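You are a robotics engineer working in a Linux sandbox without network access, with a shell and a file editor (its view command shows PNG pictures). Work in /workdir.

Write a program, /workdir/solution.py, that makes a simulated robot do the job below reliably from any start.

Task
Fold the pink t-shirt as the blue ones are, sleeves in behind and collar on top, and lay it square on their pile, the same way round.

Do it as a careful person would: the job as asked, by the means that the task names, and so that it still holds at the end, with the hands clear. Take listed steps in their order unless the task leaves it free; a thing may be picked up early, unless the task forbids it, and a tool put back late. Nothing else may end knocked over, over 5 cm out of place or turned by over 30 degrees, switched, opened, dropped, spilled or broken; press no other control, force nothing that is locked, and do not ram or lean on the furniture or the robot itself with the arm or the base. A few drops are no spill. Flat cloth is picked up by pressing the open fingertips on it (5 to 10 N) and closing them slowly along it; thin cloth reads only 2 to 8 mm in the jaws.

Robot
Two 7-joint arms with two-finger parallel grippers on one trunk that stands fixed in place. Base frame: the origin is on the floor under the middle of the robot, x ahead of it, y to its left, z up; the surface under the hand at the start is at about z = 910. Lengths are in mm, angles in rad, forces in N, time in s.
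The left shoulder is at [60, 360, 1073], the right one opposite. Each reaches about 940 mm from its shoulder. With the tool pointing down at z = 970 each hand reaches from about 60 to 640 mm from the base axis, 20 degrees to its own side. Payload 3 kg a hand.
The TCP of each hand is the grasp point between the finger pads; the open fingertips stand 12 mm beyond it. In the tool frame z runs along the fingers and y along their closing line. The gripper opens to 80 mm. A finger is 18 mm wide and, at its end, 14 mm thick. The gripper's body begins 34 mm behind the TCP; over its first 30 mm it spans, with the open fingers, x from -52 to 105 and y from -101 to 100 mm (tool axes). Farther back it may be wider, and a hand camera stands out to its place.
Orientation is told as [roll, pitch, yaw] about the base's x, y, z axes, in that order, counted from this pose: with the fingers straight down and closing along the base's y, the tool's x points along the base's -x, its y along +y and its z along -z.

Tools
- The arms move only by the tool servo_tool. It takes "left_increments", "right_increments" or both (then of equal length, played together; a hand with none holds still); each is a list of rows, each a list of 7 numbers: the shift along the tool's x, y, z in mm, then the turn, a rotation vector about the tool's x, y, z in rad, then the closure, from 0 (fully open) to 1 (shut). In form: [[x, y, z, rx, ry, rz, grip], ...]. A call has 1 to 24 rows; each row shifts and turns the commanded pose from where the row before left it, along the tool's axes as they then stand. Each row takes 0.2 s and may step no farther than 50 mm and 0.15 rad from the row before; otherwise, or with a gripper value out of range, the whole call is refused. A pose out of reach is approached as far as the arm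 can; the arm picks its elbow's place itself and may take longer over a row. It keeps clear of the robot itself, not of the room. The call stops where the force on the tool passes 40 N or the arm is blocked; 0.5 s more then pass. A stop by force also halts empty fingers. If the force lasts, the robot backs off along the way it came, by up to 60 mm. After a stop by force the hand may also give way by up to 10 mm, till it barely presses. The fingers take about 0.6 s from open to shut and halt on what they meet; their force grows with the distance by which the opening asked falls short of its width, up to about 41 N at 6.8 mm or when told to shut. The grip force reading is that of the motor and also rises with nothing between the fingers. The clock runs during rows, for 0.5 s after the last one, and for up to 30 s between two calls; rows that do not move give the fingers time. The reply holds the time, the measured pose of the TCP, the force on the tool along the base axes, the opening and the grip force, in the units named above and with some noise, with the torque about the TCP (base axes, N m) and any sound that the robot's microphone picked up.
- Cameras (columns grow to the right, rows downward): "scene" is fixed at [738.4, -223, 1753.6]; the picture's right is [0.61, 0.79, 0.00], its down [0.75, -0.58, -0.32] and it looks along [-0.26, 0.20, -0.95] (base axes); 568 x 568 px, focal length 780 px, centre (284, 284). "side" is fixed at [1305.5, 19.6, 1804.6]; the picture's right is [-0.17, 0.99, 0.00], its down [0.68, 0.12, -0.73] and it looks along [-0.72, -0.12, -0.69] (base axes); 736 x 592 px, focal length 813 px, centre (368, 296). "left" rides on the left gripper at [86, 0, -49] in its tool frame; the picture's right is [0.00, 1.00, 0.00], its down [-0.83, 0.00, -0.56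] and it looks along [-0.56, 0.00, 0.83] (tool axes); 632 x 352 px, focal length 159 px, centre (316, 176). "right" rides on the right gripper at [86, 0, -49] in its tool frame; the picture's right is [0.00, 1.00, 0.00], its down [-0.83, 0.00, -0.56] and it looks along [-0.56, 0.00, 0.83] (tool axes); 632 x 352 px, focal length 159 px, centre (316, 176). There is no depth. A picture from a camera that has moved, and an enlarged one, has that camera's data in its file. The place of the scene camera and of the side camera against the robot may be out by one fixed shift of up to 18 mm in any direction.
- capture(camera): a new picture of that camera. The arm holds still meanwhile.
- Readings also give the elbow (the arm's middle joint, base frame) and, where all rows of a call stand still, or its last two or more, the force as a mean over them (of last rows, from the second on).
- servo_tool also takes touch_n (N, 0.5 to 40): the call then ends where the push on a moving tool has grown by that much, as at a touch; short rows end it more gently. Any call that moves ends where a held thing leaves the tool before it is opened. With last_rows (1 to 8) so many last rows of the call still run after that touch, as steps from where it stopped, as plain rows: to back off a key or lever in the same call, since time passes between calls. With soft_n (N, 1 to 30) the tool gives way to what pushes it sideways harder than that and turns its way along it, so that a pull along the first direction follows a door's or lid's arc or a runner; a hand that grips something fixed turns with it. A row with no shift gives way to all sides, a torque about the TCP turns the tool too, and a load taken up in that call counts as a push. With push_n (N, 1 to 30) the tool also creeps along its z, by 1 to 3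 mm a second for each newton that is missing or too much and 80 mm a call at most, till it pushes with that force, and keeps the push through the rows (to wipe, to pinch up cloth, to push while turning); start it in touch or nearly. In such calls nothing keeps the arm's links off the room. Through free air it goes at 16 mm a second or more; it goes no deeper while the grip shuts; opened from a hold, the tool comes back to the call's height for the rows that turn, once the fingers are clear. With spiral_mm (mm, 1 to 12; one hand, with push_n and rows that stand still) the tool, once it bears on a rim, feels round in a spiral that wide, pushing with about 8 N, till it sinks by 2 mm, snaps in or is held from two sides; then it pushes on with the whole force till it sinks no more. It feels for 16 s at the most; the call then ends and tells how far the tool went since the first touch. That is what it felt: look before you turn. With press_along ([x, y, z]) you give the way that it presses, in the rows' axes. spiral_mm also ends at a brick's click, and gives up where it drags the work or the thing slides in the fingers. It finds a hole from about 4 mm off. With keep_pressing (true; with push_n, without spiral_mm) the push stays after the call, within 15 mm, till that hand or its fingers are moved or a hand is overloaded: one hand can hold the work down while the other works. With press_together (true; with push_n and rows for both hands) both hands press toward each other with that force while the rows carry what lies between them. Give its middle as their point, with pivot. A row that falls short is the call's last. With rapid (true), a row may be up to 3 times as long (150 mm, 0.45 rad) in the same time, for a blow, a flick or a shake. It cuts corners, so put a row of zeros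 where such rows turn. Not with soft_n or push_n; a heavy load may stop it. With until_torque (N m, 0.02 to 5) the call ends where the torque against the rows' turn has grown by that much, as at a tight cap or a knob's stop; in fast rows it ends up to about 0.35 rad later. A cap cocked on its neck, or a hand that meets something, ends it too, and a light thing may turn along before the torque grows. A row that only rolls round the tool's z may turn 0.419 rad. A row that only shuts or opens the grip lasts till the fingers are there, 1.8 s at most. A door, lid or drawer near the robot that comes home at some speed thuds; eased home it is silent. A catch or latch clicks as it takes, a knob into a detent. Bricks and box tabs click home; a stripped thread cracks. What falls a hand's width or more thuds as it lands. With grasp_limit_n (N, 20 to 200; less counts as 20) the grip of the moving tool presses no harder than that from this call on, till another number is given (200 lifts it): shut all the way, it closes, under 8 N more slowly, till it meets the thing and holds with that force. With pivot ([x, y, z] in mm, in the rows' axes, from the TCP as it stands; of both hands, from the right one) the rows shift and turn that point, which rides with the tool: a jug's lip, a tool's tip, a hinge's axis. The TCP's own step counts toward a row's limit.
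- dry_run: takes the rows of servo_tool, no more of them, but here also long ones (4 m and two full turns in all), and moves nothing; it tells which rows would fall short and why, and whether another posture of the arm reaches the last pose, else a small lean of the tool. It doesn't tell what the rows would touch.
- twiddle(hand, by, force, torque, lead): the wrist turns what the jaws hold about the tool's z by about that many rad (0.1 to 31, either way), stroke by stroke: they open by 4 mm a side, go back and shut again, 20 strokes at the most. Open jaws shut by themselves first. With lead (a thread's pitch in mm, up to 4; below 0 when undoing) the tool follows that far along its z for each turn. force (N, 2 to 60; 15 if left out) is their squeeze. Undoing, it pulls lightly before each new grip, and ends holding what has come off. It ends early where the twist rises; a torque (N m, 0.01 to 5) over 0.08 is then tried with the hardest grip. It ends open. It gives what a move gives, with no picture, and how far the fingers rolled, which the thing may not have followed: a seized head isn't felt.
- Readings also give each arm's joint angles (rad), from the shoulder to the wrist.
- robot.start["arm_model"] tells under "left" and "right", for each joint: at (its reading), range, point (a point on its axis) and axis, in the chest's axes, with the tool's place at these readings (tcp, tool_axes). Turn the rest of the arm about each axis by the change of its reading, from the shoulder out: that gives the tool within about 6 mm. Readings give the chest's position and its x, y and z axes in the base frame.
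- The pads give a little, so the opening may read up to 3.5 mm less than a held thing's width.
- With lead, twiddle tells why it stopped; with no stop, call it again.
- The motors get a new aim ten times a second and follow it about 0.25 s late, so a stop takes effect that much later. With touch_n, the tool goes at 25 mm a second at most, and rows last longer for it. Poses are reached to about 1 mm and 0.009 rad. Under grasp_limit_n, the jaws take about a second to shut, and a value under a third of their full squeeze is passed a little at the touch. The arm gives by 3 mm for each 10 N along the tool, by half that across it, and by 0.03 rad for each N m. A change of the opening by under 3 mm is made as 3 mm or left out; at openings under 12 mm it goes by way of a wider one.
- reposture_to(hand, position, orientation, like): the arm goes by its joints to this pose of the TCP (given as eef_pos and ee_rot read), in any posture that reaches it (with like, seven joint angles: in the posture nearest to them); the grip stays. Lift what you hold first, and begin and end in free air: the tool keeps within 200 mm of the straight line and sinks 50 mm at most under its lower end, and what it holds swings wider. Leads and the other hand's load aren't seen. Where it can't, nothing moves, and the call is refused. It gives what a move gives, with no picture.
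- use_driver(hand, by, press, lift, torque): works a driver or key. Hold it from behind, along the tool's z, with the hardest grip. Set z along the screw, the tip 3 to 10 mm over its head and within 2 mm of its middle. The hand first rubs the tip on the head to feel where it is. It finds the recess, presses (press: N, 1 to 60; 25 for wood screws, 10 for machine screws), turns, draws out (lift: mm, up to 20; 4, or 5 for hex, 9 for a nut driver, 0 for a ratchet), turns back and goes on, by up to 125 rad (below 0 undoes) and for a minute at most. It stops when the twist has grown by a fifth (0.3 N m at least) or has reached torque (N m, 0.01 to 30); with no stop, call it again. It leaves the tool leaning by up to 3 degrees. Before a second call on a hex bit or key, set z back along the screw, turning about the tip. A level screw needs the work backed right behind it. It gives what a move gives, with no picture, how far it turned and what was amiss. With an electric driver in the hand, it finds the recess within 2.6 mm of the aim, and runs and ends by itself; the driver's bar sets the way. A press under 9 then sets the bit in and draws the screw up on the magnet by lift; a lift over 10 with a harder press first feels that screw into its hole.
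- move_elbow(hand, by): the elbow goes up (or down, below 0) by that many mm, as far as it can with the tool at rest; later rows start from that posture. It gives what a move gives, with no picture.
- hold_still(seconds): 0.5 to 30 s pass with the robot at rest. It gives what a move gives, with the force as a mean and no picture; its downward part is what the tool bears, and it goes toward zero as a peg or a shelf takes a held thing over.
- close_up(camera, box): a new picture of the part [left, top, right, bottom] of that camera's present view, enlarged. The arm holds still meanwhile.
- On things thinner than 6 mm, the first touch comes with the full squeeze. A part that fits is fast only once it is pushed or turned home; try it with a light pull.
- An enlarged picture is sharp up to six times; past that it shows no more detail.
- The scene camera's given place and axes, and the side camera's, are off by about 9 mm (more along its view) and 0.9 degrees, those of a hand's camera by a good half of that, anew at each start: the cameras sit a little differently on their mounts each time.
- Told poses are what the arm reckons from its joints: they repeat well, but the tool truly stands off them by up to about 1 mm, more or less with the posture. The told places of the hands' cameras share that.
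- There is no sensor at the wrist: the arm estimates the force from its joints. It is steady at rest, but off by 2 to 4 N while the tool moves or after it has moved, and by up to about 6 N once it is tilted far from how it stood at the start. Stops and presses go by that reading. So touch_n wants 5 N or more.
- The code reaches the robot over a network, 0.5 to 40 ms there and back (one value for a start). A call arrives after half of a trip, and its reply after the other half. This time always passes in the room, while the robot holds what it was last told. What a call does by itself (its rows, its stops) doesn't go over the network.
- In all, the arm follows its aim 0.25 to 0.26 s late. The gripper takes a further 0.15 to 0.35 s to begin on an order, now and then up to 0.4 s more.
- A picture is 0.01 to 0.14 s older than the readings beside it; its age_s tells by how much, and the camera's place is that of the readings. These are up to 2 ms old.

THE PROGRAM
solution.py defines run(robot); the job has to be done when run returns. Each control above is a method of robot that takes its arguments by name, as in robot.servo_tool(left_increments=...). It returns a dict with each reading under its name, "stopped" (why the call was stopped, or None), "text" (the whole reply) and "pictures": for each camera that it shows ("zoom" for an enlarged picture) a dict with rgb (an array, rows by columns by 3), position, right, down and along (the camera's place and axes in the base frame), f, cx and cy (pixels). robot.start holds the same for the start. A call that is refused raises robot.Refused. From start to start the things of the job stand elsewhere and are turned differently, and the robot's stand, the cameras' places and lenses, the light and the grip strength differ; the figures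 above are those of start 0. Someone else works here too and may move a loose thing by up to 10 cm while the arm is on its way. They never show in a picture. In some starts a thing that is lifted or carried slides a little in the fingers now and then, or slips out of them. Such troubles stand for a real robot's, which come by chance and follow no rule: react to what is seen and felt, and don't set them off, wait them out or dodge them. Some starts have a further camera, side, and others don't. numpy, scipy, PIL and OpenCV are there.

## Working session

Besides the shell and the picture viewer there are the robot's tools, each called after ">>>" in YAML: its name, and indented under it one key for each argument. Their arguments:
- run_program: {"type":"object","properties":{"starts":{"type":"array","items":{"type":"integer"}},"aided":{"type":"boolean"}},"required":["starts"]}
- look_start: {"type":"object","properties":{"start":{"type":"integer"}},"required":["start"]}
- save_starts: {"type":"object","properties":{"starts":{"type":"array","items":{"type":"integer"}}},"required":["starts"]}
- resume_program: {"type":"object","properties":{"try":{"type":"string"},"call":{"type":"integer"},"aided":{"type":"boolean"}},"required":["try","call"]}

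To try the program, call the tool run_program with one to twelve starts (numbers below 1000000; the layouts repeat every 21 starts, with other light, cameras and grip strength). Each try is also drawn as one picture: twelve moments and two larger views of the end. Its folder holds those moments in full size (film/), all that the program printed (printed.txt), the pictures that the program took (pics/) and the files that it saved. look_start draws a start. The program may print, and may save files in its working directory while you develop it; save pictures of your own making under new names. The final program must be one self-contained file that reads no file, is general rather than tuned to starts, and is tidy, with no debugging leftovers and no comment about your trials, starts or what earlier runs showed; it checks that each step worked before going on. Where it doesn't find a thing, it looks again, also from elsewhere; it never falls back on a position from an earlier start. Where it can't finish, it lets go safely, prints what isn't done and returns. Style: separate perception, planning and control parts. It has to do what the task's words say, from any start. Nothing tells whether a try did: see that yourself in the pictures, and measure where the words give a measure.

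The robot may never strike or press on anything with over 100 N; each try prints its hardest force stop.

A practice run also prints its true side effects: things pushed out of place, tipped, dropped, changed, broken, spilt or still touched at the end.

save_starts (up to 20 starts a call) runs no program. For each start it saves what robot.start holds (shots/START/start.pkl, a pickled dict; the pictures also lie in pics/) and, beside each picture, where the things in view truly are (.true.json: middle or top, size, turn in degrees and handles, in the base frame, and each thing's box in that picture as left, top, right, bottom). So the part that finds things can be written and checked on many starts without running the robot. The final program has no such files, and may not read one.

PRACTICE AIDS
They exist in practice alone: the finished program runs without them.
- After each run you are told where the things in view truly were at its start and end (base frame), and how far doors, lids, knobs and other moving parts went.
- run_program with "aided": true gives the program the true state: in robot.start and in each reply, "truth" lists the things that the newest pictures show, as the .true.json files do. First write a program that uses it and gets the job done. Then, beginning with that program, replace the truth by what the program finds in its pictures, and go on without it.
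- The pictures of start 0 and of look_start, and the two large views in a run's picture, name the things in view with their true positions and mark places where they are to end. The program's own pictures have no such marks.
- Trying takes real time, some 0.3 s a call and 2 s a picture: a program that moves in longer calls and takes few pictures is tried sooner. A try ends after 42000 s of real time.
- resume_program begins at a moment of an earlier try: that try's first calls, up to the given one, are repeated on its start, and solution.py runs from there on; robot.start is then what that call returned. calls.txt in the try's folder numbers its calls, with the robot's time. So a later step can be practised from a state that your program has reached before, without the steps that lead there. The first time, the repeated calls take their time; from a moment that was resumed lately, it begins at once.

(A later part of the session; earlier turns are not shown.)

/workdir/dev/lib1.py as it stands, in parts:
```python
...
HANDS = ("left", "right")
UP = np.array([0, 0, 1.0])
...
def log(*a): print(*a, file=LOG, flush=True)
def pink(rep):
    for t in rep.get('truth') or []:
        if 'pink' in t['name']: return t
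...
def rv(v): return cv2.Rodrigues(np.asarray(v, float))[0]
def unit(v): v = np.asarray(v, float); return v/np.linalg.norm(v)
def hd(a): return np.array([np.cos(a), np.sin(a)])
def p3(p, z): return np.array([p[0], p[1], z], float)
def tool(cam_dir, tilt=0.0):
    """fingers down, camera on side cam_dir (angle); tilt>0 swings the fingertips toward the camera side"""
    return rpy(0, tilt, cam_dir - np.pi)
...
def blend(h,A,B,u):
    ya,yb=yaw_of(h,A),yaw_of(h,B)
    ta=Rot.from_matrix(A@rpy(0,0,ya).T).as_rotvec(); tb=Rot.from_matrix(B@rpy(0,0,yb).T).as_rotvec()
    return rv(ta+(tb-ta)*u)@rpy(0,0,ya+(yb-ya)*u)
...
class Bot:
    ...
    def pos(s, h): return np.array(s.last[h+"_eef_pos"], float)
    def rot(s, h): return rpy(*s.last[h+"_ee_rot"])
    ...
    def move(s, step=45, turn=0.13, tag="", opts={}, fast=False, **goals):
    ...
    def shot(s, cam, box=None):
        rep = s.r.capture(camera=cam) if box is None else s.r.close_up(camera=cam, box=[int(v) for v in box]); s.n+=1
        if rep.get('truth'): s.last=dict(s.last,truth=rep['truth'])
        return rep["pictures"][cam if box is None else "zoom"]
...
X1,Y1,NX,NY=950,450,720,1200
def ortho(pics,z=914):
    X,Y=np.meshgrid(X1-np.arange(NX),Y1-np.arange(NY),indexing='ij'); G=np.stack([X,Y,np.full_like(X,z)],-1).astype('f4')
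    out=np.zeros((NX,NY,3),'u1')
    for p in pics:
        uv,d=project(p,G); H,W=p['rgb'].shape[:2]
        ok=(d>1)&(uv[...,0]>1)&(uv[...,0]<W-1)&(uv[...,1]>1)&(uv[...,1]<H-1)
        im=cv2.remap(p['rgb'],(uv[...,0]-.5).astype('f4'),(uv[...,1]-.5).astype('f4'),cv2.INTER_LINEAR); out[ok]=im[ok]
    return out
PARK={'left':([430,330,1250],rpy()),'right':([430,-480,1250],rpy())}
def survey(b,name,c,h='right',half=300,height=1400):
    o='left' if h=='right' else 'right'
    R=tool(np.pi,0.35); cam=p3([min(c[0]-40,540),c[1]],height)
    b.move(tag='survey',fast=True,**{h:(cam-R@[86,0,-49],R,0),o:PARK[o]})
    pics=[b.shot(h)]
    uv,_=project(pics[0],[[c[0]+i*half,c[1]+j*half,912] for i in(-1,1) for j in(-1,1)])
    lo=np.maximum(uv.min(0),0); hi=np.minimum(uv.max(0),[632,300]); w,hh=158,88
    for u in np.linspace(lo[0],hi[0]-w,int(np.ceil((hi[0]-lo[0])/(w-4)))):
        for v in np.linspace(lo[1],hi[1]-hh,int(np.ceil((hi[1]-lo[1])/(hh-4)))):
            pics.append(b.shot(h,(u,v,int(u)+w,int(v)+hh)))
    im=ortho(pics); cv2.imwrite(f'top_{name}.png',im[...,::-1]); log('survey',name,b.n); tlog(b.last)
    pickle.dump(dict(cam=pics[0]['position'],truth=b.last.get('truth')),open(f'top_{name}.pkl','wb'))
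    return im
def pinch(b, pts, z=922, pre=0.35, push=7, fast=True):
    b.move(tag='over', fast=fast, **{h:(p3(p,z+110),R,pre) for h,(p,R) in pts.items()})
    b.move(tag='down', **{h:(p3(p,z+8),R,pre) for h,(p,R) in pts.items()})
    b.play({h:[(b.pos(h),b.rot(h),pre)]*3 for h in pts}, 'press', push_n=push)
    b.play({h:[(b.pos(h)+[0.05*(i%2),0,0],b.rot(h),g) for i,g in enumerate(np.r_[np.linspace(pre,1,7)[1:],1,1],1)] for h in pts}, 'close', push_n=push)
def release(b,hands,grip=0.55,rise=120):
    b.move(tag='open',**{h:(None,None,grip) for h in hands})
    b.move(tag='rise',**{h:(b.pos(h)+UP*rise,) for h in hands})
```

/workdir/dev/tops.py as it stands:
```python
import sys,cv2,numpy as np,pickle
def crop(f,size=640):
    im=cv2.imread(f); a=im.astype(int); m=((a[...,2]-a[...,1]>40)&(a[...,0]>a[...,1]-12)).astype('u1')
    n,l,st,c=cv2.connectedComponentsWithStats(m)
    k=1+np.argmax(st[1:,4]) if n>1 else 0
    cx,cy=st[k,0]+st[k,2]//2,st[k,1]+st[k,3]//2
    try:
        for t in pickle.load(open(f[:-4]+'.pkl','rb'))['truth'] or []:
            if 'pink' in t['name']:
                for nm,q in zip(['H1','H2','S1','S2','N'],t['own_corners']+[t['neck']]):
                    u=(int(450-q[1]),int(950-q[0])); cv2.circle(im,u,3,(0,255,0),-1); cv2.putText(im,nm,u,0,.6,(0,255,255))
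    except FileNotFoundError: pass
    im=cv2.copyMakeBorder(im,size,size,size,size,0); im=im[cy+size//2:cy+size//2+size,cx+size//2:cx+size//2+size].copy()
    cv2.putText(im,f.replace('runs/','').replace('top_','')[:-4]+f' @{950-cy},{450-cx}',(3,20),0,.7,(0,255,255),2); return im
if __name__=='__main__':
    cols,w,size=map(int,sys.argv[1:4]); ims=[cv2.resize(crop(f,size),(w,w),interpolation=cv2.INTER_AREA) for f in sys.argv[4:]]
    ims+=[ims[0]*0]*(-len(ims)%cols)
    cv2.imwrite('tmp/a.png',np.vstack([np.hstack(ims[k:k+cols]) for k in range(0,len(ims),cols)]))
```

View /workdir/tmp/a.png

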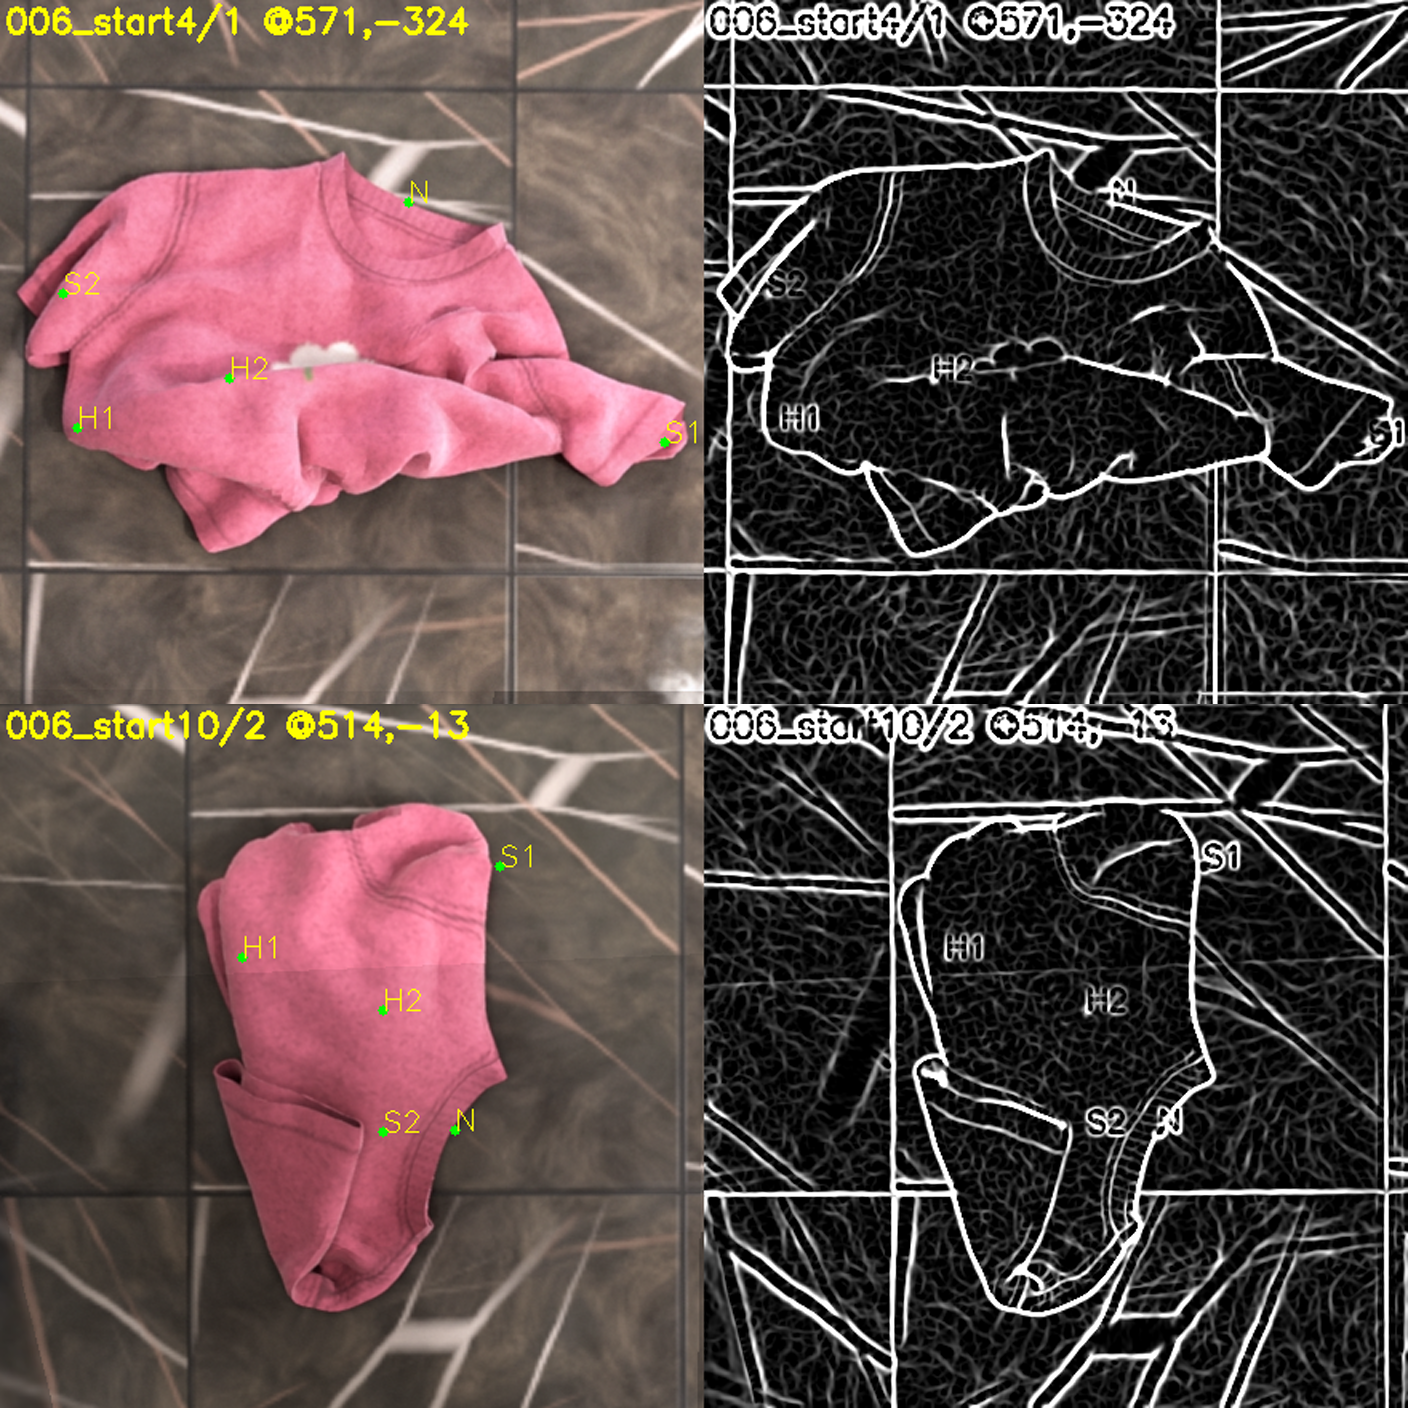

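```bash
cd /workdir; python3 - <<'E'
s=open('dev/lib1.py').read()
s=s.replace("""cv2.INTER_LINEAR); out[ok]=im[ok]
    return out""","""cv2.INTER_LINEAR)
        if p is pics[0]: ref=im.astype('f4')
        elif ok.any():
            g=ok&(ref.max(2)<245)&(im.max(2)<245)&(ref.min(2)>10)
            im=np.clip(im*(ref[g].sum(0)/im[g].astype('f4').sum(0)),0,255)
        out[ok]=im[ok]
    return out
def to_xy(uv): uv=np.asarray(uv,float); return np.stack([X1-uv[...,1],Y1-uv[...,0]],-1)
def outline(im):
    from scipy import ndimage as ni
    a=cv2.GaussianBlur(im,(0,0),1).astype('f4')+3; r,g,bl=a[...,0],a[...,1],a[...,2]
    m=(np.log(r/g)+0.8*np.log(bl/g)>0.42)&(r>bl*1.1)
    m=cv2.morphologyEx(m.astype('u1'),cv2.MORPH_OPEN,np.ones((3,3)))
    cs,_=cv2.findContours(m,cv2.RETR_EXTERNAL,cv2.CHAIN_APPROX_NONE)
    c=to_xy(max(cs,key=cv2.contourArea)[:,0]); c=ni.gaussian_filter1d(c,1.5,axis=0,mode='wrap')
    d=np.r_[0,np.cumsum(np.linalg.norm(np.diff(np.r_[c,c[:1]],axis=0),axis=1))]; t=np.arange(0,d[-1],1.0)
    c=np.stack([np.interp(t,d,np.r_[c[:,k],c[0,k]]) for k in(0,1)],1)
    if np.sum(c[:,0]*np.roll(c[:,1],-1)-c[:,1]*np.roll(c[:,0],-1))<0: c=c[::-1]
    return c
SH={'left':np.array([60,360,1073.]),'right':np.array([60,-360,1073.])}
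def span(h,p,R):
    f=np.asarray(p)-207*R[:,2]-SH[h]; ax=f@R[:,2]; rad=np.linalg.norm(f-ax*R[:,2]); return np.hypot(ax,rad-88)
def lean(h,p,cam,limit=695,lo=-0.35,hi=0.62):
    ts=sorted(np.arange(lo,hi+.01,0.03),key=abs)
    for t in ts:
        if span(h,p,tool(cam,t))<limit: return tool(cam,t)
    return tool(cam,min(ts,key=lambda t:span(h,p,tool(cam,t))))
def outward(h,p,R,limit=690):
    d=unit(p3(np.asarray(p)-SH[h],0)); ax=np.cross(d,UP)
    for t in np.arange(0,1.2,0.03):
        Q=rv(ax*t)@R
        if span(h,p,Q)<limit: break
    return Q""")
s=s.replace("def survey(b,name,c,h='right',half=300,height=1400):","def survey(b,name,c,h='right',half=300,height=1380):").replace("min(c[0]-40,540)","min(c[0]-40,500)")
s=s.replace("""    b.move(tag='over', fast=fast, **{h:(p3(p,z+110),R,pre)""","""    b.move(tag='over', fast=fast, **{h:(p3(p,z+8)-R[:,2]*90,R,pre)""")
s=s.replace("**{h:(b.pos(h)+UP*rise,) for h in hands})","**{h:(b.pos(h)-b.rot(h)[:,2]*rise,) for h in hands})").replace("rise=120","rise=90")
open('dev/lib1.py','w').write(s)
E
cat > dev/e5.py <<'E'
def frame(b):
    pk=pink(b.last); H=np.array(pk['own_corners'][:2])[:,:2]; N=np.array(pk['neck'][:2])
    v=unit(H.mean(0)-N); u=np.array([-v[1],v[0]]); return pk,H,N,u,v
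def arc(p,q,h,n=8,z0=925,z1=932):
    return [p3(p+(q-p)*(1-np.cos(np.pi*k/n))/2, z0+(z1-z0)*k/n+h*np.sin(np.pi*k/n)) for k in range(1,n+1)]
def flatten(b,robot,V):
    pk=pink(robot.start)
    pile=[t for t in robot.start['truth'] if 'blue' in t['name']][0]['centre']
    c=np.array(pk['centre'][:2]); S1,S2=np.array(pk['own_corners'][2:])[:,:2]
    u=unit(S1-c); a=np.arctan2(u[1],u[0])
    g=S1-u*12
    b.move(left=PARK['left'],fast=True)
    pinch(b,{'right':(g,tool(a-np.pi/2,0))})
    end=S2+hd(-np.pi/2-np.clip((S2[0]-480)/350,0,0.45))*420
    b.move(right=[(p3(g+u*20,950),),(p3(end,950),tool(np.pi)),(p3(end,930),)],tag='drag')
    release(b,['right'])
    C=outline(survey(b,'1',(S2+end)/2,half=240))
    N=np.array(pink(b.last)['neck'][:2]); i=np.argmin(np.linalg.norm(C-N,axis=1)); n=len(C)
    u=unit(C[(i+55)%n]-C[(i-55)%n]); v=np.array([u[1],-u[0]]); a=np.arctan2(u[1],u[0])
    L=C[(i+V['s'])%n]-v*12; Rr=C[(i-V['s'])%n]-v*12
    log('shoulders',L,Rr,a)
    pinch(b,{'left':(L,lean('left',p3(L,925),a)),'right':(Rr,lean('right',p3(Rr,925),a+np.pi))},pre=0.3)
    yc=min(-60,pile[1]-360)
    d=np.linalg.norm(b.pos('left')-b.pos('right'))/2
    def both(x,z):
        return {h:(np.array([x,yc+s*d,z]),outward(h,[x,yc+s*d,z],tool(np.pi-s*np.pi/2))) for h,s in(('left',1),('right',-1))}
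    def path(*pts):
        w=[both(*p) for p in pts]; return {h:[k[h] for k in w] for h in HANDS}
    b.move(tag='lift',**{h:[(b.pos(h)+[-40,0,80],),both(560,1380)[h]] for h in HANDS})
    b.shot('side')
    if V['lay']==0:
        b.move(tag='lay',**path((720,1350),(690,1280),(560,1090),(420,960),(360,932)))
    else:
        b.move(tag='back',**path((480,1380)))
        b.move(tag='fling',step=110,turn=0.4,opts={'rapid':True},**path((740,1300),(700,1150),(600,1020)))
        b.move(tag='lay',**path((450,950),(360,932)))
    release(b,HANDS)
    return outline(survey(b,'2',[570,yc]))
VAR={571:dict(s=150,lay=0,fold=0),667:dict(s=150,lay=1,fold=1),662:dict(s=130,lay=0,fold=2),610:dict(s=130,lay=1,fold=2),
     603:dict(s=165,lay=0,fold=1),566:dict(s=165,lay=1,fold=0),677:dict(s=150,lay=0,fold=3),678:dict(s=150,lay=1,fold=3)}
def run(robot):
    b = Bot(robot); V=VAR[int(pink(robot.start)['centre'][0])]; log(V)
    C=flatten(b,robot,V)
    pk,H,N,u,v=frame(b); hc=max(H,key=lambda p:p@u); mid=H.mean(0); a=np.arctan2(v[1],v[0])
    near=C[(C-N)@v<200]; tip=near[np.argmax(near@u)]
    def mirror(p,w): return p-2*((p-mid)@u-w)*u
    def fold(pts,w):
        pinch(b,pts,pre=0.4)
        b.move(tag='fold',**{h:[(q,) for q in arc(p,mirror(p,w),0.7*((p-mid)@u-w))] for h,(p,R) in pts.items()})
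        b.shot('scene'); release(b,list(pts),0.7)
    hem=hc-u*10-v*18; sl=tip-u*15; side=hc-u*10-v*170
    if V['fold']==0:
        fold({'left':(hem,lean('left',p3(hem,925),a))},85); survey(b,'3',N+v*200)
        fold({'left':(sl,tool(a+np.pi))},85); survey(b,'4',N+v*200)
    if V['fold']==1:
        fold({'left':(sl,tool(a+np.pi))},85); survey(b,'3',N+v*200)
        fold({'left':(hem,lean('left',p3(hem,925),a))},85); survey(b,'4',N+v*200)
    if V['fold']==2:
        fold({'left':(sl,tool(a+np.pi)),'right':(hem,lean('right',p3(hem,925),a))},85); survey(b,'3',N+v*200)
    if V['fold']==3:
        fold({'left':(side,tool(a+np.pi))},80); survey(b,'3',N+v*200)
E
cat dev/lib1.py dev/e5.py > solution.py; python3 - <<'E'
import os,cv2; os.chdir('/workdir/tmp'); exec(open('../solution.py').read())
im=cv2.imread('../runs/006_start4/top_1.png')[...,::-1].copy(); C=outline(im); print(len(C),C.min(0),C.max(0))
E
```

```text
1191 [ 447.00127884 -532.97199101] [ 694.87587415 -115.05924951]
```

>>> run_program:
  starts: [10,11,16,17,1,9,5,14]
  aided: true

```text
start 10: the program ran to its end; ended at 61 s after 65 calls; force stops 0; side effects: none; picture: runs/007_start10/film.png
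truly, at the start (base frame, mm): pink t-shirt middle [571.0, 45.0, 944.0], its own corners (two of the hem, then the upper outer ends) [[508.0, 38.0, 912.0], [563.0, 50.0, 911.0], [618.0, -44.0, 911.0], [519.0, 111.0, 911.0]], the middle of its top edge [662.0, 40.0, 911.0], 20% lying open; folded blue t-shirt middle [457.0, 302.0, 941.0], turned -93.0 degrees; folded blue t-shirt middle [467.0, 302.0, 920.0], turned -95.0 degrees
truly, at the end (base frame, mm): pink t-shirt middle [458.0, -83.0, 919.0], its own corners (two of the hem, then the upper outer ends) [[667.0, 7.0, 915.0], [584.0, -247.0, 912.0], [396.0, -260.0, 911.0], [402.0, 98.0, 911.0]], the middle of its top edge [415.0, -65.0, 917.0], 68% lying open; folded blue t-shirt middle [457.0, 302.0, 941.0], turned -93.0 degrees; folded blue t-shirt middle [467.0, 302.0, 920.0], turned -95.0 degrees; scrap cardboard sheet middle [950.0, 150.0, 912.0], turned 94.0 degrees

start 11: the program ran to its end; ended at 73 s after 65 calls; force stops 0; side effects: none; picture: runs/007_start11/film.png
truly, at the start (base frame, mm): pink t-shirt middle [667.0, 33.0, 944.0], its own corners (two of the hem, then the upper outer ends) [[607.0, 56.0, 912.0], [662.0, 41.0, 911.0], [667.0, -68.0, 911.0], [650.0, 116.0, 911.0]], the middle of its top edge [745.0, -13.0, 911.0], 20% lying open; folded blue t-shirt middle [407.0, 303.0, 941.0], turned -89.0 degrees; folded blue t-shirt middle [417.0, 307.0, 920.0], turned -91.0 degrees
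truly, at the end (base frame, mm): pink t-shirt middle [453.0, -103.0, 919.0], its own corners (two of the hem, then the upper outer ends) [[677.0, -65.0, 920.0], [623.0, -266.0, 915.0], [402.0, -248.0, 915.0], [357.0, -72.0, 939.0]], the middle of its top edge [408.0, -62.0, 916.0], 57% lying open; scrap cardboard sheet middle [950.0, 150.0, 912.0], turned 94.0 degrees; folded blue t-shirt middle [407.0, 303.0, 941.0], turned -89.0 degrees; folded blue t-shirt middle [417.0, 307.0, 920.0], turned -91.0 degrees

start 16: the program ran to its end; ended at 63 s after 49 calls; force stops 0; side effects: none; picture: runs/007_start16/film.png
truly, at the start (base frame, mm): pink t-shirt middle [662.0, 26.0, 944.0], its own corners (two of the hem, then the upper outer ends) [[600.0, 14.0, 912.0], [654.0, 30.0, 911.0], [716.0, -60.0, 911.0], [605.0, 87.0, 911.0]], the middle of its top edge [753.0, 27.0, 911.0], 20% lying open; folded blue t-shirt middle [464.0, 305.0, 941.0], turned -91.0 degrees; folded blue t-shirt middle [474.0, 308.0, 920.0], turned -93.0 degrees
truly, at the end (base frame, mm): pink t-shirt middle [463.0, -76.0, 920.0], its own corners (two of the hem, then the upper outer ends) [[669.0, -21.0, 921.0], [605.0, -210.0, 912.0], [370.0, -265.0, 921.0], [369.0, -27.0, 933.0]], the middle of its top edge [397.0, -58.0, 917.0], 60% lying open; folded blue t-shirt middle [464.0, 305.0, 941.0], turned -91.0 degrees; folded blue t-shirt middle [474.0, 308.0, 920.0], turned -93.0 degrees

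start 17: the program ran to its end; ended at 60 s after 51 calls; force stops 0; side effects: none; picture: runs/007_start17/film.png
truly, at the start (base frame, mm): pink t-shirt middle [610.0, -28.0, 944.0], its own corners (two of the hem, then the upper outer ends) [[550.0, -50.0, 912.0], [601.0, -25.0, 911.0], [676.0, -104.0, 911.0], [543.0, 23.0, 911.0]], the middle of its top edge [699.0, -12.0, 911.0], 20% lying open; folded blue t-shirt middle [458.0, 255.0, 941.0], turned -92.0 degrees; folded blue t-shirt middle [468.0, 256.0, 920.0], turned -95.0 degrees
truly, at the end (base frame, mm): pink t-shirt middle [469.0, -104.0, 918.0], its own corners (two of the hem, then the upper outer ends) [[538.0, 6.0, 912.0], [595.0, -262.0, 912.0], [398.0, -291.0, 911.0], [434.0, 102.0, 916.0]], the middle of its top edge [394.0, -95.0, 922.0], 61% lying open; folded blue t-shirt middle [458.0, 255.0, 941.0], turned -92.0 degrees; folded blue t-shirt middle [468.0, 256.0, 920.0], turned -95.0 degrees

start 1: the program ran to its end; ended at 83 s after 65 calls; force stops 0; side effects: none; picture: runs/007_start1/film.png
truly, at the start (base frame, mm): pink t-shirt middle [603.0, -62.0, 944.0], its own corners (two of the hem, then the upper outer ends) [[543.0, -40.0, 912.0], [598.0, -54.0, 911.0], [605.0, -163.0, 911.0], [585.0, 20.0, 911.0]], the middle of its top edge [682.0, -107.0, 911.0], 20% lying open; folded blue t-shirt middle [429.0, 201.0, 941.0], turned -96.0 degrees; folded blue t-shirt middle [439.0, 198.0, 920.0], turned -99.0 degrees
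truly, at the end (base frame, mm): pink t-shirt middle [444.0, -196.0, 921.0], its own corners (two of the hem, then the upper outer ends) [[626.0, -144.0, 912.0], [571.0, -317.0, 912.0], [398.0, -365.0, 916.0], [364.0, -160.0, 934.0]], the middle of its top edge [424.0, -154.0, 916.0], 53% lying open; folded blue t-shirt middle [429.0, 201.0, 941.0], turned -96.0 degrees; folded blue t-shirt middle [439.0, 198.0, 920.0], turned -99.0 degrees

start 9: the program ran to its end; ended at 82 s after 67 calls; force stops 0; side effects: none; picture: runs/007_start9/film.png
truly, at the start (base frame, mm): pink t-shirt middle [566.0, -47.0, 944.0], its own corners (two of the hem, then the upper outer ends) [[505.0, -26.0, 912.0], [560.0, -39.0, 911.0], [570.0, -148.0, 911.0], [546.0, 35.0, 911.0]], the middle of its top edge [645.0, -90.0, 911.0], 20% lying open; folded blue t-shirt middle [426.0, 185.0, 941.0], turned -82.0 degrees; folded blue t-shirt middle [438.0, 196.0, 920.0], turned -84.0 degrees
truly, at the end (base frame, mm): pink t-shirt middle [447.0, -208.0, 920.0], its own corners (two of the hem, then the upper outer ends) [[621.0, -221.0, 922.0], [597.0, -387.0, 918.0], [380.0, -378.0, 912.0], [348.0, -160.0, 938.0]], the middle of its top edge [427.0, -160.0, 927.0], 55% lying open; folded blue t-shirt middle [426.0, 185.0, 941.0], turned -82.0 degrees; folded blue t-shirt middle [438.0, 196.0, 920.0], turned -84.0 degrees

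start 5: the program ran to its end; ended at 54 s after 49 calls; force stops 0; side effects: none; picture: runs/007_start5/film.png
truly, at the start (base frame, mm): pink t-shirt middle [677.0, -55.0, 944.0], its own corners (two of the hem, then the upper outer ends) [[613.0, -61.0, 912.0], [668.0, -50.0, 911.0], [722.0, -145.0, 911.0], [625.0, 12.0, 911.0]], the middle of its top edge [767.0, -61.0, 911.0], 21% lying open; folded blue t-shirt middle [435.0, 192.0, 941.0], turned -87.0 degrees; folded blue t-shirt middle [446.0, 198.0, 920.0], turned -89.0 degrees
truly, at the end (base frame, mm): pink t-shirt middle [524.0, -277.0, 925.0], its own corners (two of the hem, then the upper outer ends) [[744.0, -286.0, 918.0], [611.0, -399.0, 915.0], [391.0, -365.0, 918.0], [684.0, -204.0, 925.0]], the middle of its top edge [470.0, -321.0, 930.0], 39% lying open; folded blue t-shirt middle [435.0, 192.0, 941.0], turned -87.0 degrees; folded blue t-shirt middle [446.0, 198.0, 920.0], turned -89.0 degrees

start 14: the program ran to its end; ended at 64 s after 51 calls; force stops 0; side effects: none; picture: runs/007_start14/film.png
truly, at the start (base frame, mm): pink t-shirt middle [678.0, -72.0, 944.0], its own corners (two of the hem, then the upper outer ends) [[614.0, -74.0, 912.0], [670.0, -66.0, 911.0], [717.0, -165.0, 911.0], [630.0, -2.0, 911.0]], the middle of its top edge [768.0, -84.0, 911.0], 20% lying open; folded blue t-shirt middle [418.0, 215.0, 941.0], turned -89.0 degrees; folded blue t-shirt middle [428.0, 219.0, 920.0], turned -91.0 degrees
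truly, at the end (base frame, mm): pink t-shirt middle [586.0, -205.0, 929.0], its own corners (two of the hem, then the upper outer ends) [[604.0, -99.0, 914.0], [614.0, -171.0, 911.0], [448.0, -381.0, 912.0], [698.0, -89.0, 911.0]], the middle of its top edge [657.0, -304.0, 912.0], 39% lying open; folded blue t-shirt middle [418.0, 215.0, 941.0], turned -89.0 degrees; folded blue t-shirt middle [428.0, 219.0, 920.0], turned -91.0 degrees
```

```bash
cd /workdir; python3 dev/tops.py 5 380 560 runs/007_start{10,11,1,9}/top_[234].png runs/007_start{16,17,5,14}/top_[23].png; for s in 5 14; do grep -v truth runs/007_start$s/log.txt | sed -n '9,22p'| cut -c1-250; done
```

```text
8[rise] t=14.9 wall=304  | l [430, 329, 1251] F=[2, 2, 1] w=80.0 | r [455, -371, 1018] F=[1, -1, 0] w=36.3
9[survey] t=16.7 wall=314  | l [430, 330, 1250] F=[2, 1, 2] w=80.0 | r [564, -180, 1304] F=[0, 0, 0] w=80.0
survey 1 16
shoulders [ 725.84050158 -167.05545097] [ 516.07347779 -324.58641281] 0.6242581188819902
17[over] t=20.1 wall=325  | l [655, -142, 1029] F=[0, 3, 2] w=56.1 | r [516, -325, 1020] F=[0, 1, 0] w=56.3
    text ['left hand out of reach, approached as far as the arm can: row 9 (row 9: the arm would meet the other arm; short by 68.0 mm and 0.279 rad)']
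18[down] t=22.6 wall=348  | l [705, -159, 961] F=[0, 2, 1] w=56.1 | r [516, -325, 930] F=[-1, -1, 0] w=56.3
    text ['left hand out of reach, approached as far as the arm can: row 3 (row 3: the arm is stretched; short by 38.0 mm and 0.087 rad)']
19[press] t=23.7 wall=373  | l [708, -156, 954] F=[0, 0, 2] w=56.1 | r [516, -324, 927] F=[0, -1, 6] w=56.1
20[close] t=27.6 wall=470  | l [716, -149, 938] F=[0, 0, 1] w=0.0 | r [516, -324, 927] F=[-2, 2, 7] w=5.7
21[lift] t=31.3 wall=550  | l [557, -36, 1380] F=[1, 1, 1] w=0.0 | r [561, -301, 1376] F=[1, -1, -1] w=5.7
23[lay] t=35.9 wall=651  | l [360, -35, 932] F=[1, 2, 1] w=0.0 | r [358, -300, 932] F=[0, -1, 1] w=5.7
24[open] t=38.0 wall=696  | l [360, -35, 932] F=[1, 2, 2] w=35.9 | r [359, -300, 933] F=[0, -1, -1] w=35.7
25[rise] t=38.9 wall=712  | l [360, -34, 1021] F=[0, 2, 1] w=35.9 | r [359, -299, 1022] F=[1, -1, -1] w=35.7
8[rise] t=13.5 wall=266  | l [432, 329, 1250] F=[1, 0, -1] w=79.9 | r [454, -384, 1016] F=[1, -1, -2] w=36.4
9[survey] t=16.0 wall=275  | l [429, 331, 1250] F=[1, 1, 0] w=79.9 | r [565, -193, 1305] F=[1, -1, -1] w=79.9
survey 1 16
shoulders [ 727.45823171 -179.85796661] [ 523.57782451 -345.95994525] 0.6689579074520821
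17[over] t=21.2 wall=290  | l [661, -154, 1031] F=[1, 0, 1] w=55.4 | r [525, -345, 1020] F=[0, -1, 0] w=55.1
    text ['left hand out of reach, approached as far as the arm can: row 9 (row 9: the arm would meet the other arm; short by 69.0 mm and 0.279 rad)']
18[down] t=24.3 wall=297  | l [688, -162, 989] F=[1, 1, 1] w=55.4 | r [524, -347, 960] F=[0, 0, -1] w=55.1
    text ['left hand out of reach, approached as far as the arm can: row 2 (row 2: the arm is stretched; short by 32.0 mm and 0.07 rad)']
19[press] t=25.5 wall=309  | l [692, -159, 981] F=[2, -1, 0] w=55.4 | r [524, -346, 953] F=[0, -2, 0] w=55.1
20[close] t=31.6 wall=431  | l [714, -143, 940] F=[1, 0, 0] w=0.0 | r [525, -346, 926] F=[-1, -2, 7] w=0.0
21[lift] t=35.2 wall=464  | l [559, -6, 1379] F=[0, 0, -2] w=0.0 | r [559, -285, 1378] F=[0, -1, 0] w=0.0
23[back] t=37.1 wall=470  | l [481, -5, 1380] F=[0, 0, 0] w=0.0 | r [480, -284, 1380] F=[1, 0, 0] w=0.0
24[fling] t=40.2 wall=477  | l [599, -7, 1020] F=[0, 1, 0] w=0.0 | r [601, -282, 1021] F=[0, 0, 0] w=0.0
25[lay] t=42.9 wall=483  | l [359, -7, 933] F=[0, 0, 0] w=0.0 | r [361, -284, 932] F=[0, -2, 0] w=0.0
```

View /workdir/tmp/a.png

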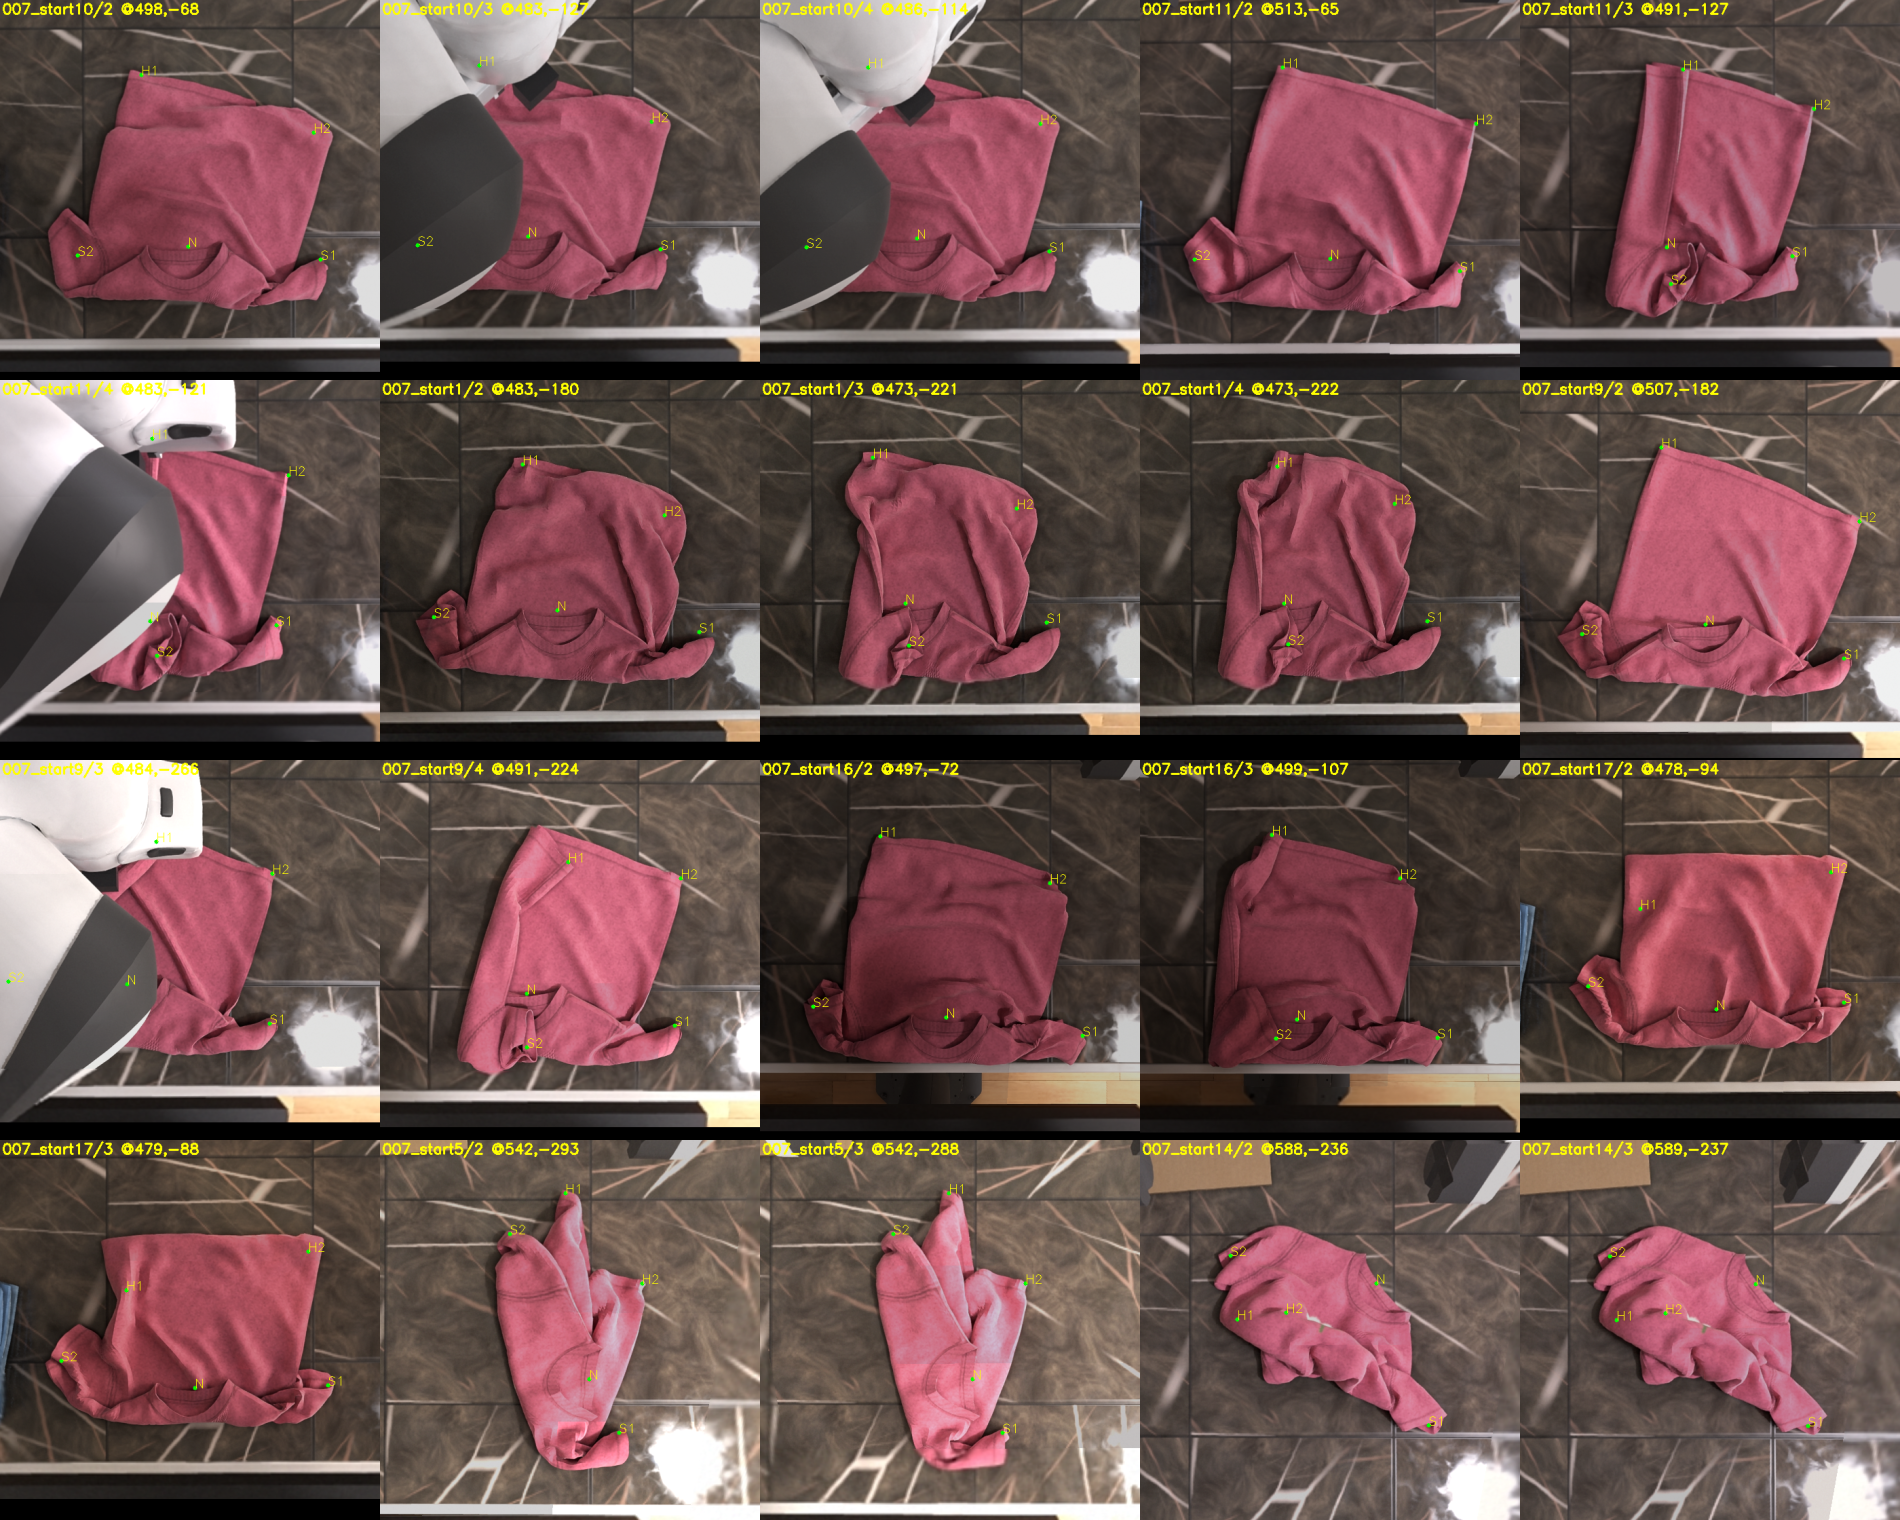

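```bash
cd /workdir
grep -v truth runs/007_start10/log.txt | sed -n '11,36p'| cut -c1-300
cat > dev/e6.py <<'E'
def dry(b,**goals):
    args={}
    for h,(q,Q) in goals.items():
        p,R=b.pos(h),b.rot(h); rows=[]; p0,R0_=p,R
        for u in (1/3,2/3,1):
            q1=p0+(np.array(q)-p0)*u; Q1=blend(h,R0_,Q,u)
            rows.append([*map(float,R.T@(q1-p)),*map(float,Rot.from_matrix(R.T@Q1).as_rotvec()),1.0]); p,R=q1,Q1
        args[h+'_increments']=rows
    r=b.r.dry_run(**args); return r
def run(robot):
    b=Bot(robot)
    b.move(fast=True,left=([500,100,1150],tool(np.pi/2)),right=([500,-300,1150],tool(-np.pi/2)))
    first=True
    for x,y in ((400,-250),(600,-250),(400,-60),(600,-60),(430,300),(570,300),(650,200),(600,100)):
      for mode in ('out','in','L-in'):
        res=[]
        for t in (0,0.15,0.3,0.45):
            best=None
            for d in (120,100,90,80,70,60,50):
                pl,pr=np.array([x,y+d,1060.]),np.array([x,y-d,1060.])
                Rl=tool(np.pi/2,-t) if mode=='out' else tool(-np.pi/2,t)
                Rr=tool(-np.pi/2,-t) if mode!='in' else tool(np.pi/2,t)
                r=dry(b,left=(pl,Rl),right=(pr,Rr))
                if first: log(r); first=False
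                bad='short' in r['text'] and 'short by' in r['text']
                if not bad: best=2*d
                else: why=r['text']
            res.append(best)
        log(x,y,mode,res,why[:260].replace('\n',' '))
E
cat dev/lib1.py dev/e6.py > solution.py
```

```text
survey 1 16
shoulders [660.59930457 -19.90825225] [ 521.45821589 -239.01699265] 1.0485976809129316
17[over] t=16.6 wall=300  | l [659, -22, 1019] F=[1, 0, -1] w=55.9 | r [521, -238, 1019] F=[0, -2, -2] w=56.3
18[down] t=17.6 wall=311  | l [661, -18, 930] F=[1, 1, 0] w=55.9 | r [522, -238, 930] F=[-2, -1, 1] w=56.3
19[press] t=18.8 wall=334  | l [662, -18, 926] F=[0, 1, 7] w=56.0 | r [522, -238, 927] F=[-1, -1, 5] w=56.3
20[close] t=21.7 wall=420  | l [662, -18, 926] F=[-1, 2, 7] w=3.5 | r [522, -238, 927] F=[-4, 0, 7] w=6.5
21[lift] t=24.6 wall=495  | l [561, 71, 1376] F=[-1, 0, -1] w=3.5 | r [558, -188, 1375] F=[-2, 1, 1] w=6.3
23[lay] t=29.2 wall=598  | l [359, 70, 933] F=[1, 1, 0] w=3.5 | r [358, -192, 933] F=[-2, 0, 0] w=6.3
24[open] t=30.5 wall=628  | l [360, 70, 933] F=[1, 1, -1] w=36.5 | r [359, -191, 933] F=[-3, 0, -1] w=36.3
25[rise] t=31.6 wall=642  | l [359, 69, 1023] F=[0, 0, -1] w=36.5 | r [359, -192, 1023] F=[-3, 0, -1] w=36.3
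26[survey] t=35.4 wall=650  | l [430, 330, 1250] F=[0, 1, -1] w=36.5 | r [561, -60, 1304] F=[-1, 0, -2] w=80.0
survey 2 33
34[over] t=39.1 wall=662  | l [594, 81, 1077] F=[0, 0, 0] w=44.5 | r [561, -60, 1304] F=[1, 0, -2] w=80.0
    text ['left hand out of reach, approached as far as the arm can: row 10 (row 10: the arm would meet the other arm; short by 36.0 mm and 0.262 rad)']
35[down] t=40.4 wall=665  | l [594, 81, 1077] F=[0, 0, 0] w=48.5 | r [561, -60, 1304] F=[1, 0, -2] w=80.0
    text ['left hand out of reach, approached as far as the arm can: row 1 (row 1: the arm would meet the other arm; short by 25.0 mm and 0.122 rad)']
36[press] t=41.5 wall=667  | l [594, 81, 1068] F=[1, 0, 0] w=48.5 | r [561, -60, 1304] F=[1, 0, -2] w=80.0
37[close] t=43.8 wall=672  | l [594, 81, 1058] F=[1, 0, 1] w=0.0 | r [561, -60, 1304] F=[1, 0, -2] w=80.0
38[fold] t=46.5 wall=696  | l [628, -76, 932] F=[1, 0, 0] w=0.0 | r [561, -60, 1304] F=[0, 0, -3] w=80.0
40[open] t=47.6 wall=716  | l [628, -75, 932] F=[1, 0, 0] w=24.0 | r [561, -60, 1304] F=[0, 0, -3] w=80.0
41[rise] t=48.8 wall=727  | l [628, -75, 1022] F=[1, -2, -1] w=24.0 | r [562, -60, 1304] F=[0, 0, -2] w=80.0
42[survey] t=51.1 wall=732  | l [615, -48, 1037] F=[0, 0, 0] w=24.0 | r [562, -65, 1304] F=[1, -2, -1] w=80.0
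    text ['left hand out of reach, approached as far as the arm can: row 1 (row 1: the arm would meet the other arm; short by 22.0 mm and 0.122 rad)']
survey 3 49
50[over] t=53.4 wall=740  | l [615, -48, 1037] F=[0, 0, 0] w=27.0 | r [562, -65, 1304] F=[1, -2, -1] w=80.0
    text ['left hand out of reach, approached as far as the arm can: row 1 (row 1: the arm would meet the other arm; short by 31.0 mm and 0.262 rad)']
```

>>> run_program:
  starts: [0]
  aided: true

```text
start 0: the program crashed; ended at 2 s after 29 calls; force stops 0; side effects: none; picture: runs/008_start0/film.png
truly, at the start (base frame, mm): pink t-shirt middle [701.0, -168.0, 944.0], its own corners (two of the hem, then the upper outer ends) [[637.0, -171.0, 912.0], [693.0, -163.0, 911.0], [741.0, -261.0, 911.0], [653.0, -99.0, 911.0]], the middle of its top edge [791.0, -180.0, 911.0], 20% lying open; folded blue t-shirt middle [497.0, 97.0, 941.0], turned -83.0 degrees; folded blue t-shirt middle [509.0, 106.0, 920.0], turned -86.0 degrees
truly, at the end (base frame, mm): pink t-shirt middle [701.0, -168.0, 944.0], its own corners (two of the hem, then the upper outer ends) [[637.0, -171.0, 912.0], [693.0, -163.0, 911.0], [741.0, -261.0, 911.0], [653.0, -99.0, 911.0]], the middle of its top edge [791.0, -180.0, 911.0], 20% lying open; folded blue t-shirt middle [497.0, 97.0, 941.0], turned -83.0 degrees; folded blue t-shirt middle [509.0, 106.0, 920.0], turned -86.0 degrees
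Traceback (most recent call last):
  File "solution.py", line 191, in run
    log(x,y,mode,res,why[:260].replace('\n',' '))
                     ^^^
UnboundLocalError: cannot access local variable 'why' where it is not associated with a value
```

```bash
cd /workdir; cut -c1-420 runs/008_start0/log.txt | head -4;  cut -c1-200 runs/008_start0/log.txt | tail -n +5
```

```text
1[] t=1.8 wall=3  | l [500, 100, 1150] F=[0, 0, 0] w=79.9 | r [500, -300, 1150] F=[1, 1, 0] w=79.9
    truth H [[637, -171, 912], [693, -163, 911]] S [[741, -261, 911], [653, -99, 911]] N [791, -180, 911] 0.2 1033.0
{'stopped': None, 'text': 'every row is in reach', 'every row is in reach': '', 'truth': [{'name': 'pink t-shirt', 'centre': [701.0, -168.0, 944.0], 'corners': [[601.0, -114.0, 912.0], [676.0, -267.0, 913.0], [808.0, -205.0, 912.0], [720.0, -69.0, 922.0]], 'top_z': 1033.0, 'own_corners': [[637.0, -171.0, 912.0], [693.0, -163.0, 911.0], [741.0, -261.0, 911.0], [653.0, -99.0, 911.0]], 'lies_open': 0.2, 'neck': [791.0, 
```

```bash
cd /workdir; cat > dev/e6.py <<'E'
def run(robot):
    b=Bot(robot); out=open('out.txt','w')
    for x,y in ((400,-250),(600,-250),(400,-60),(600,-60),(570,300),(650,200),(600,100)):
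      for mode in ('out','L-in','in'):
        res=[]
        for t in (0,0.15,0.3):
            def pose(d):
                pl,pr=np.array([x,y+d,1070.]),np.array([x,y-d,1070.])
                Rl=tool(np.pi/2,-t) if mode=='out' else tool(-np.pi/2,t)
                Rr=tool(-np.pi/2,-t) if mode!='in' else tool(np.pi/2,t)
                return dict(left=(pl,Rl),right=(pr,Rr))
            b.move(fast=True,**pose(170)); r=b.move(step=10,**pose(40))
            txt=[l for l in r['text'].split('\n') if 'reach' in l]
            res.append((int(np.linalg.norm(b.pos('left')-b.pos('right'))),''.join(l[0]+':'+('M' if 'other arm' in l else 'S' if 'stretched' in l else l[60:110]) for l in txt),r['stopped'] or ''))
            b.move(fast=True,**pose(170))
        print(x,y,mode,*[f'{a} {c} {d} |' for a,c,d in res],file=out,flush=True)
E
cat dev/lib1.py dev/e6.py > solution.py
```

```text
(no output)
```

>>> run_program:
  starts: [0]

```text
start 0: the program ran to its end; ended at 405 s after 189 calls; force stops 28, the hardest at 65 N; side effects: none; picture: runs/009_start0/film.png
truly, at the start (base frame, mm): pink t-shirt middle [701.0, -168.0, 944.0], its own corners (two of the hem, then the upper outer ends) [[637.0, -171.0, 912.0], [693.0, -163.0, 911.0], [741.0, -261.0, 911.0], [653.0, -99.0, 911.0]], the middle of its top edge [791.0, -180.0, 911.0], 20% lying open; folded blue t-shirt middle [497.0, 97.0, 941.0], turned -83.0 degrees; folded blue t-shirt middle [509.0, 106.0, 920.0], turned -86.0 degrees
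truly, at the end (base frame, mm): pink t-shirt middle [701.0, -168.0, 944.0], its own corners (two of the hem, then the upper outer ends) [[637.0, -171.0, 912.0], [693.0, -163.0, 911.0], [741.0, -261.0, 911.0], [653.0, -99.0, 911.0]], the middle of its top edge [791.0, -180.0, 911.0], 20% lying open; folded blue t-shirt middle [497.0, 97.0, 941.0], turned -83.0 degrees; folded blue t-shirt middle [509.0, 106.0, 920.0], turned -86.0 degrees; scrap cardboard sheet middle [1000.0, -50.0, 912.0], turned 94.0 degrees
```

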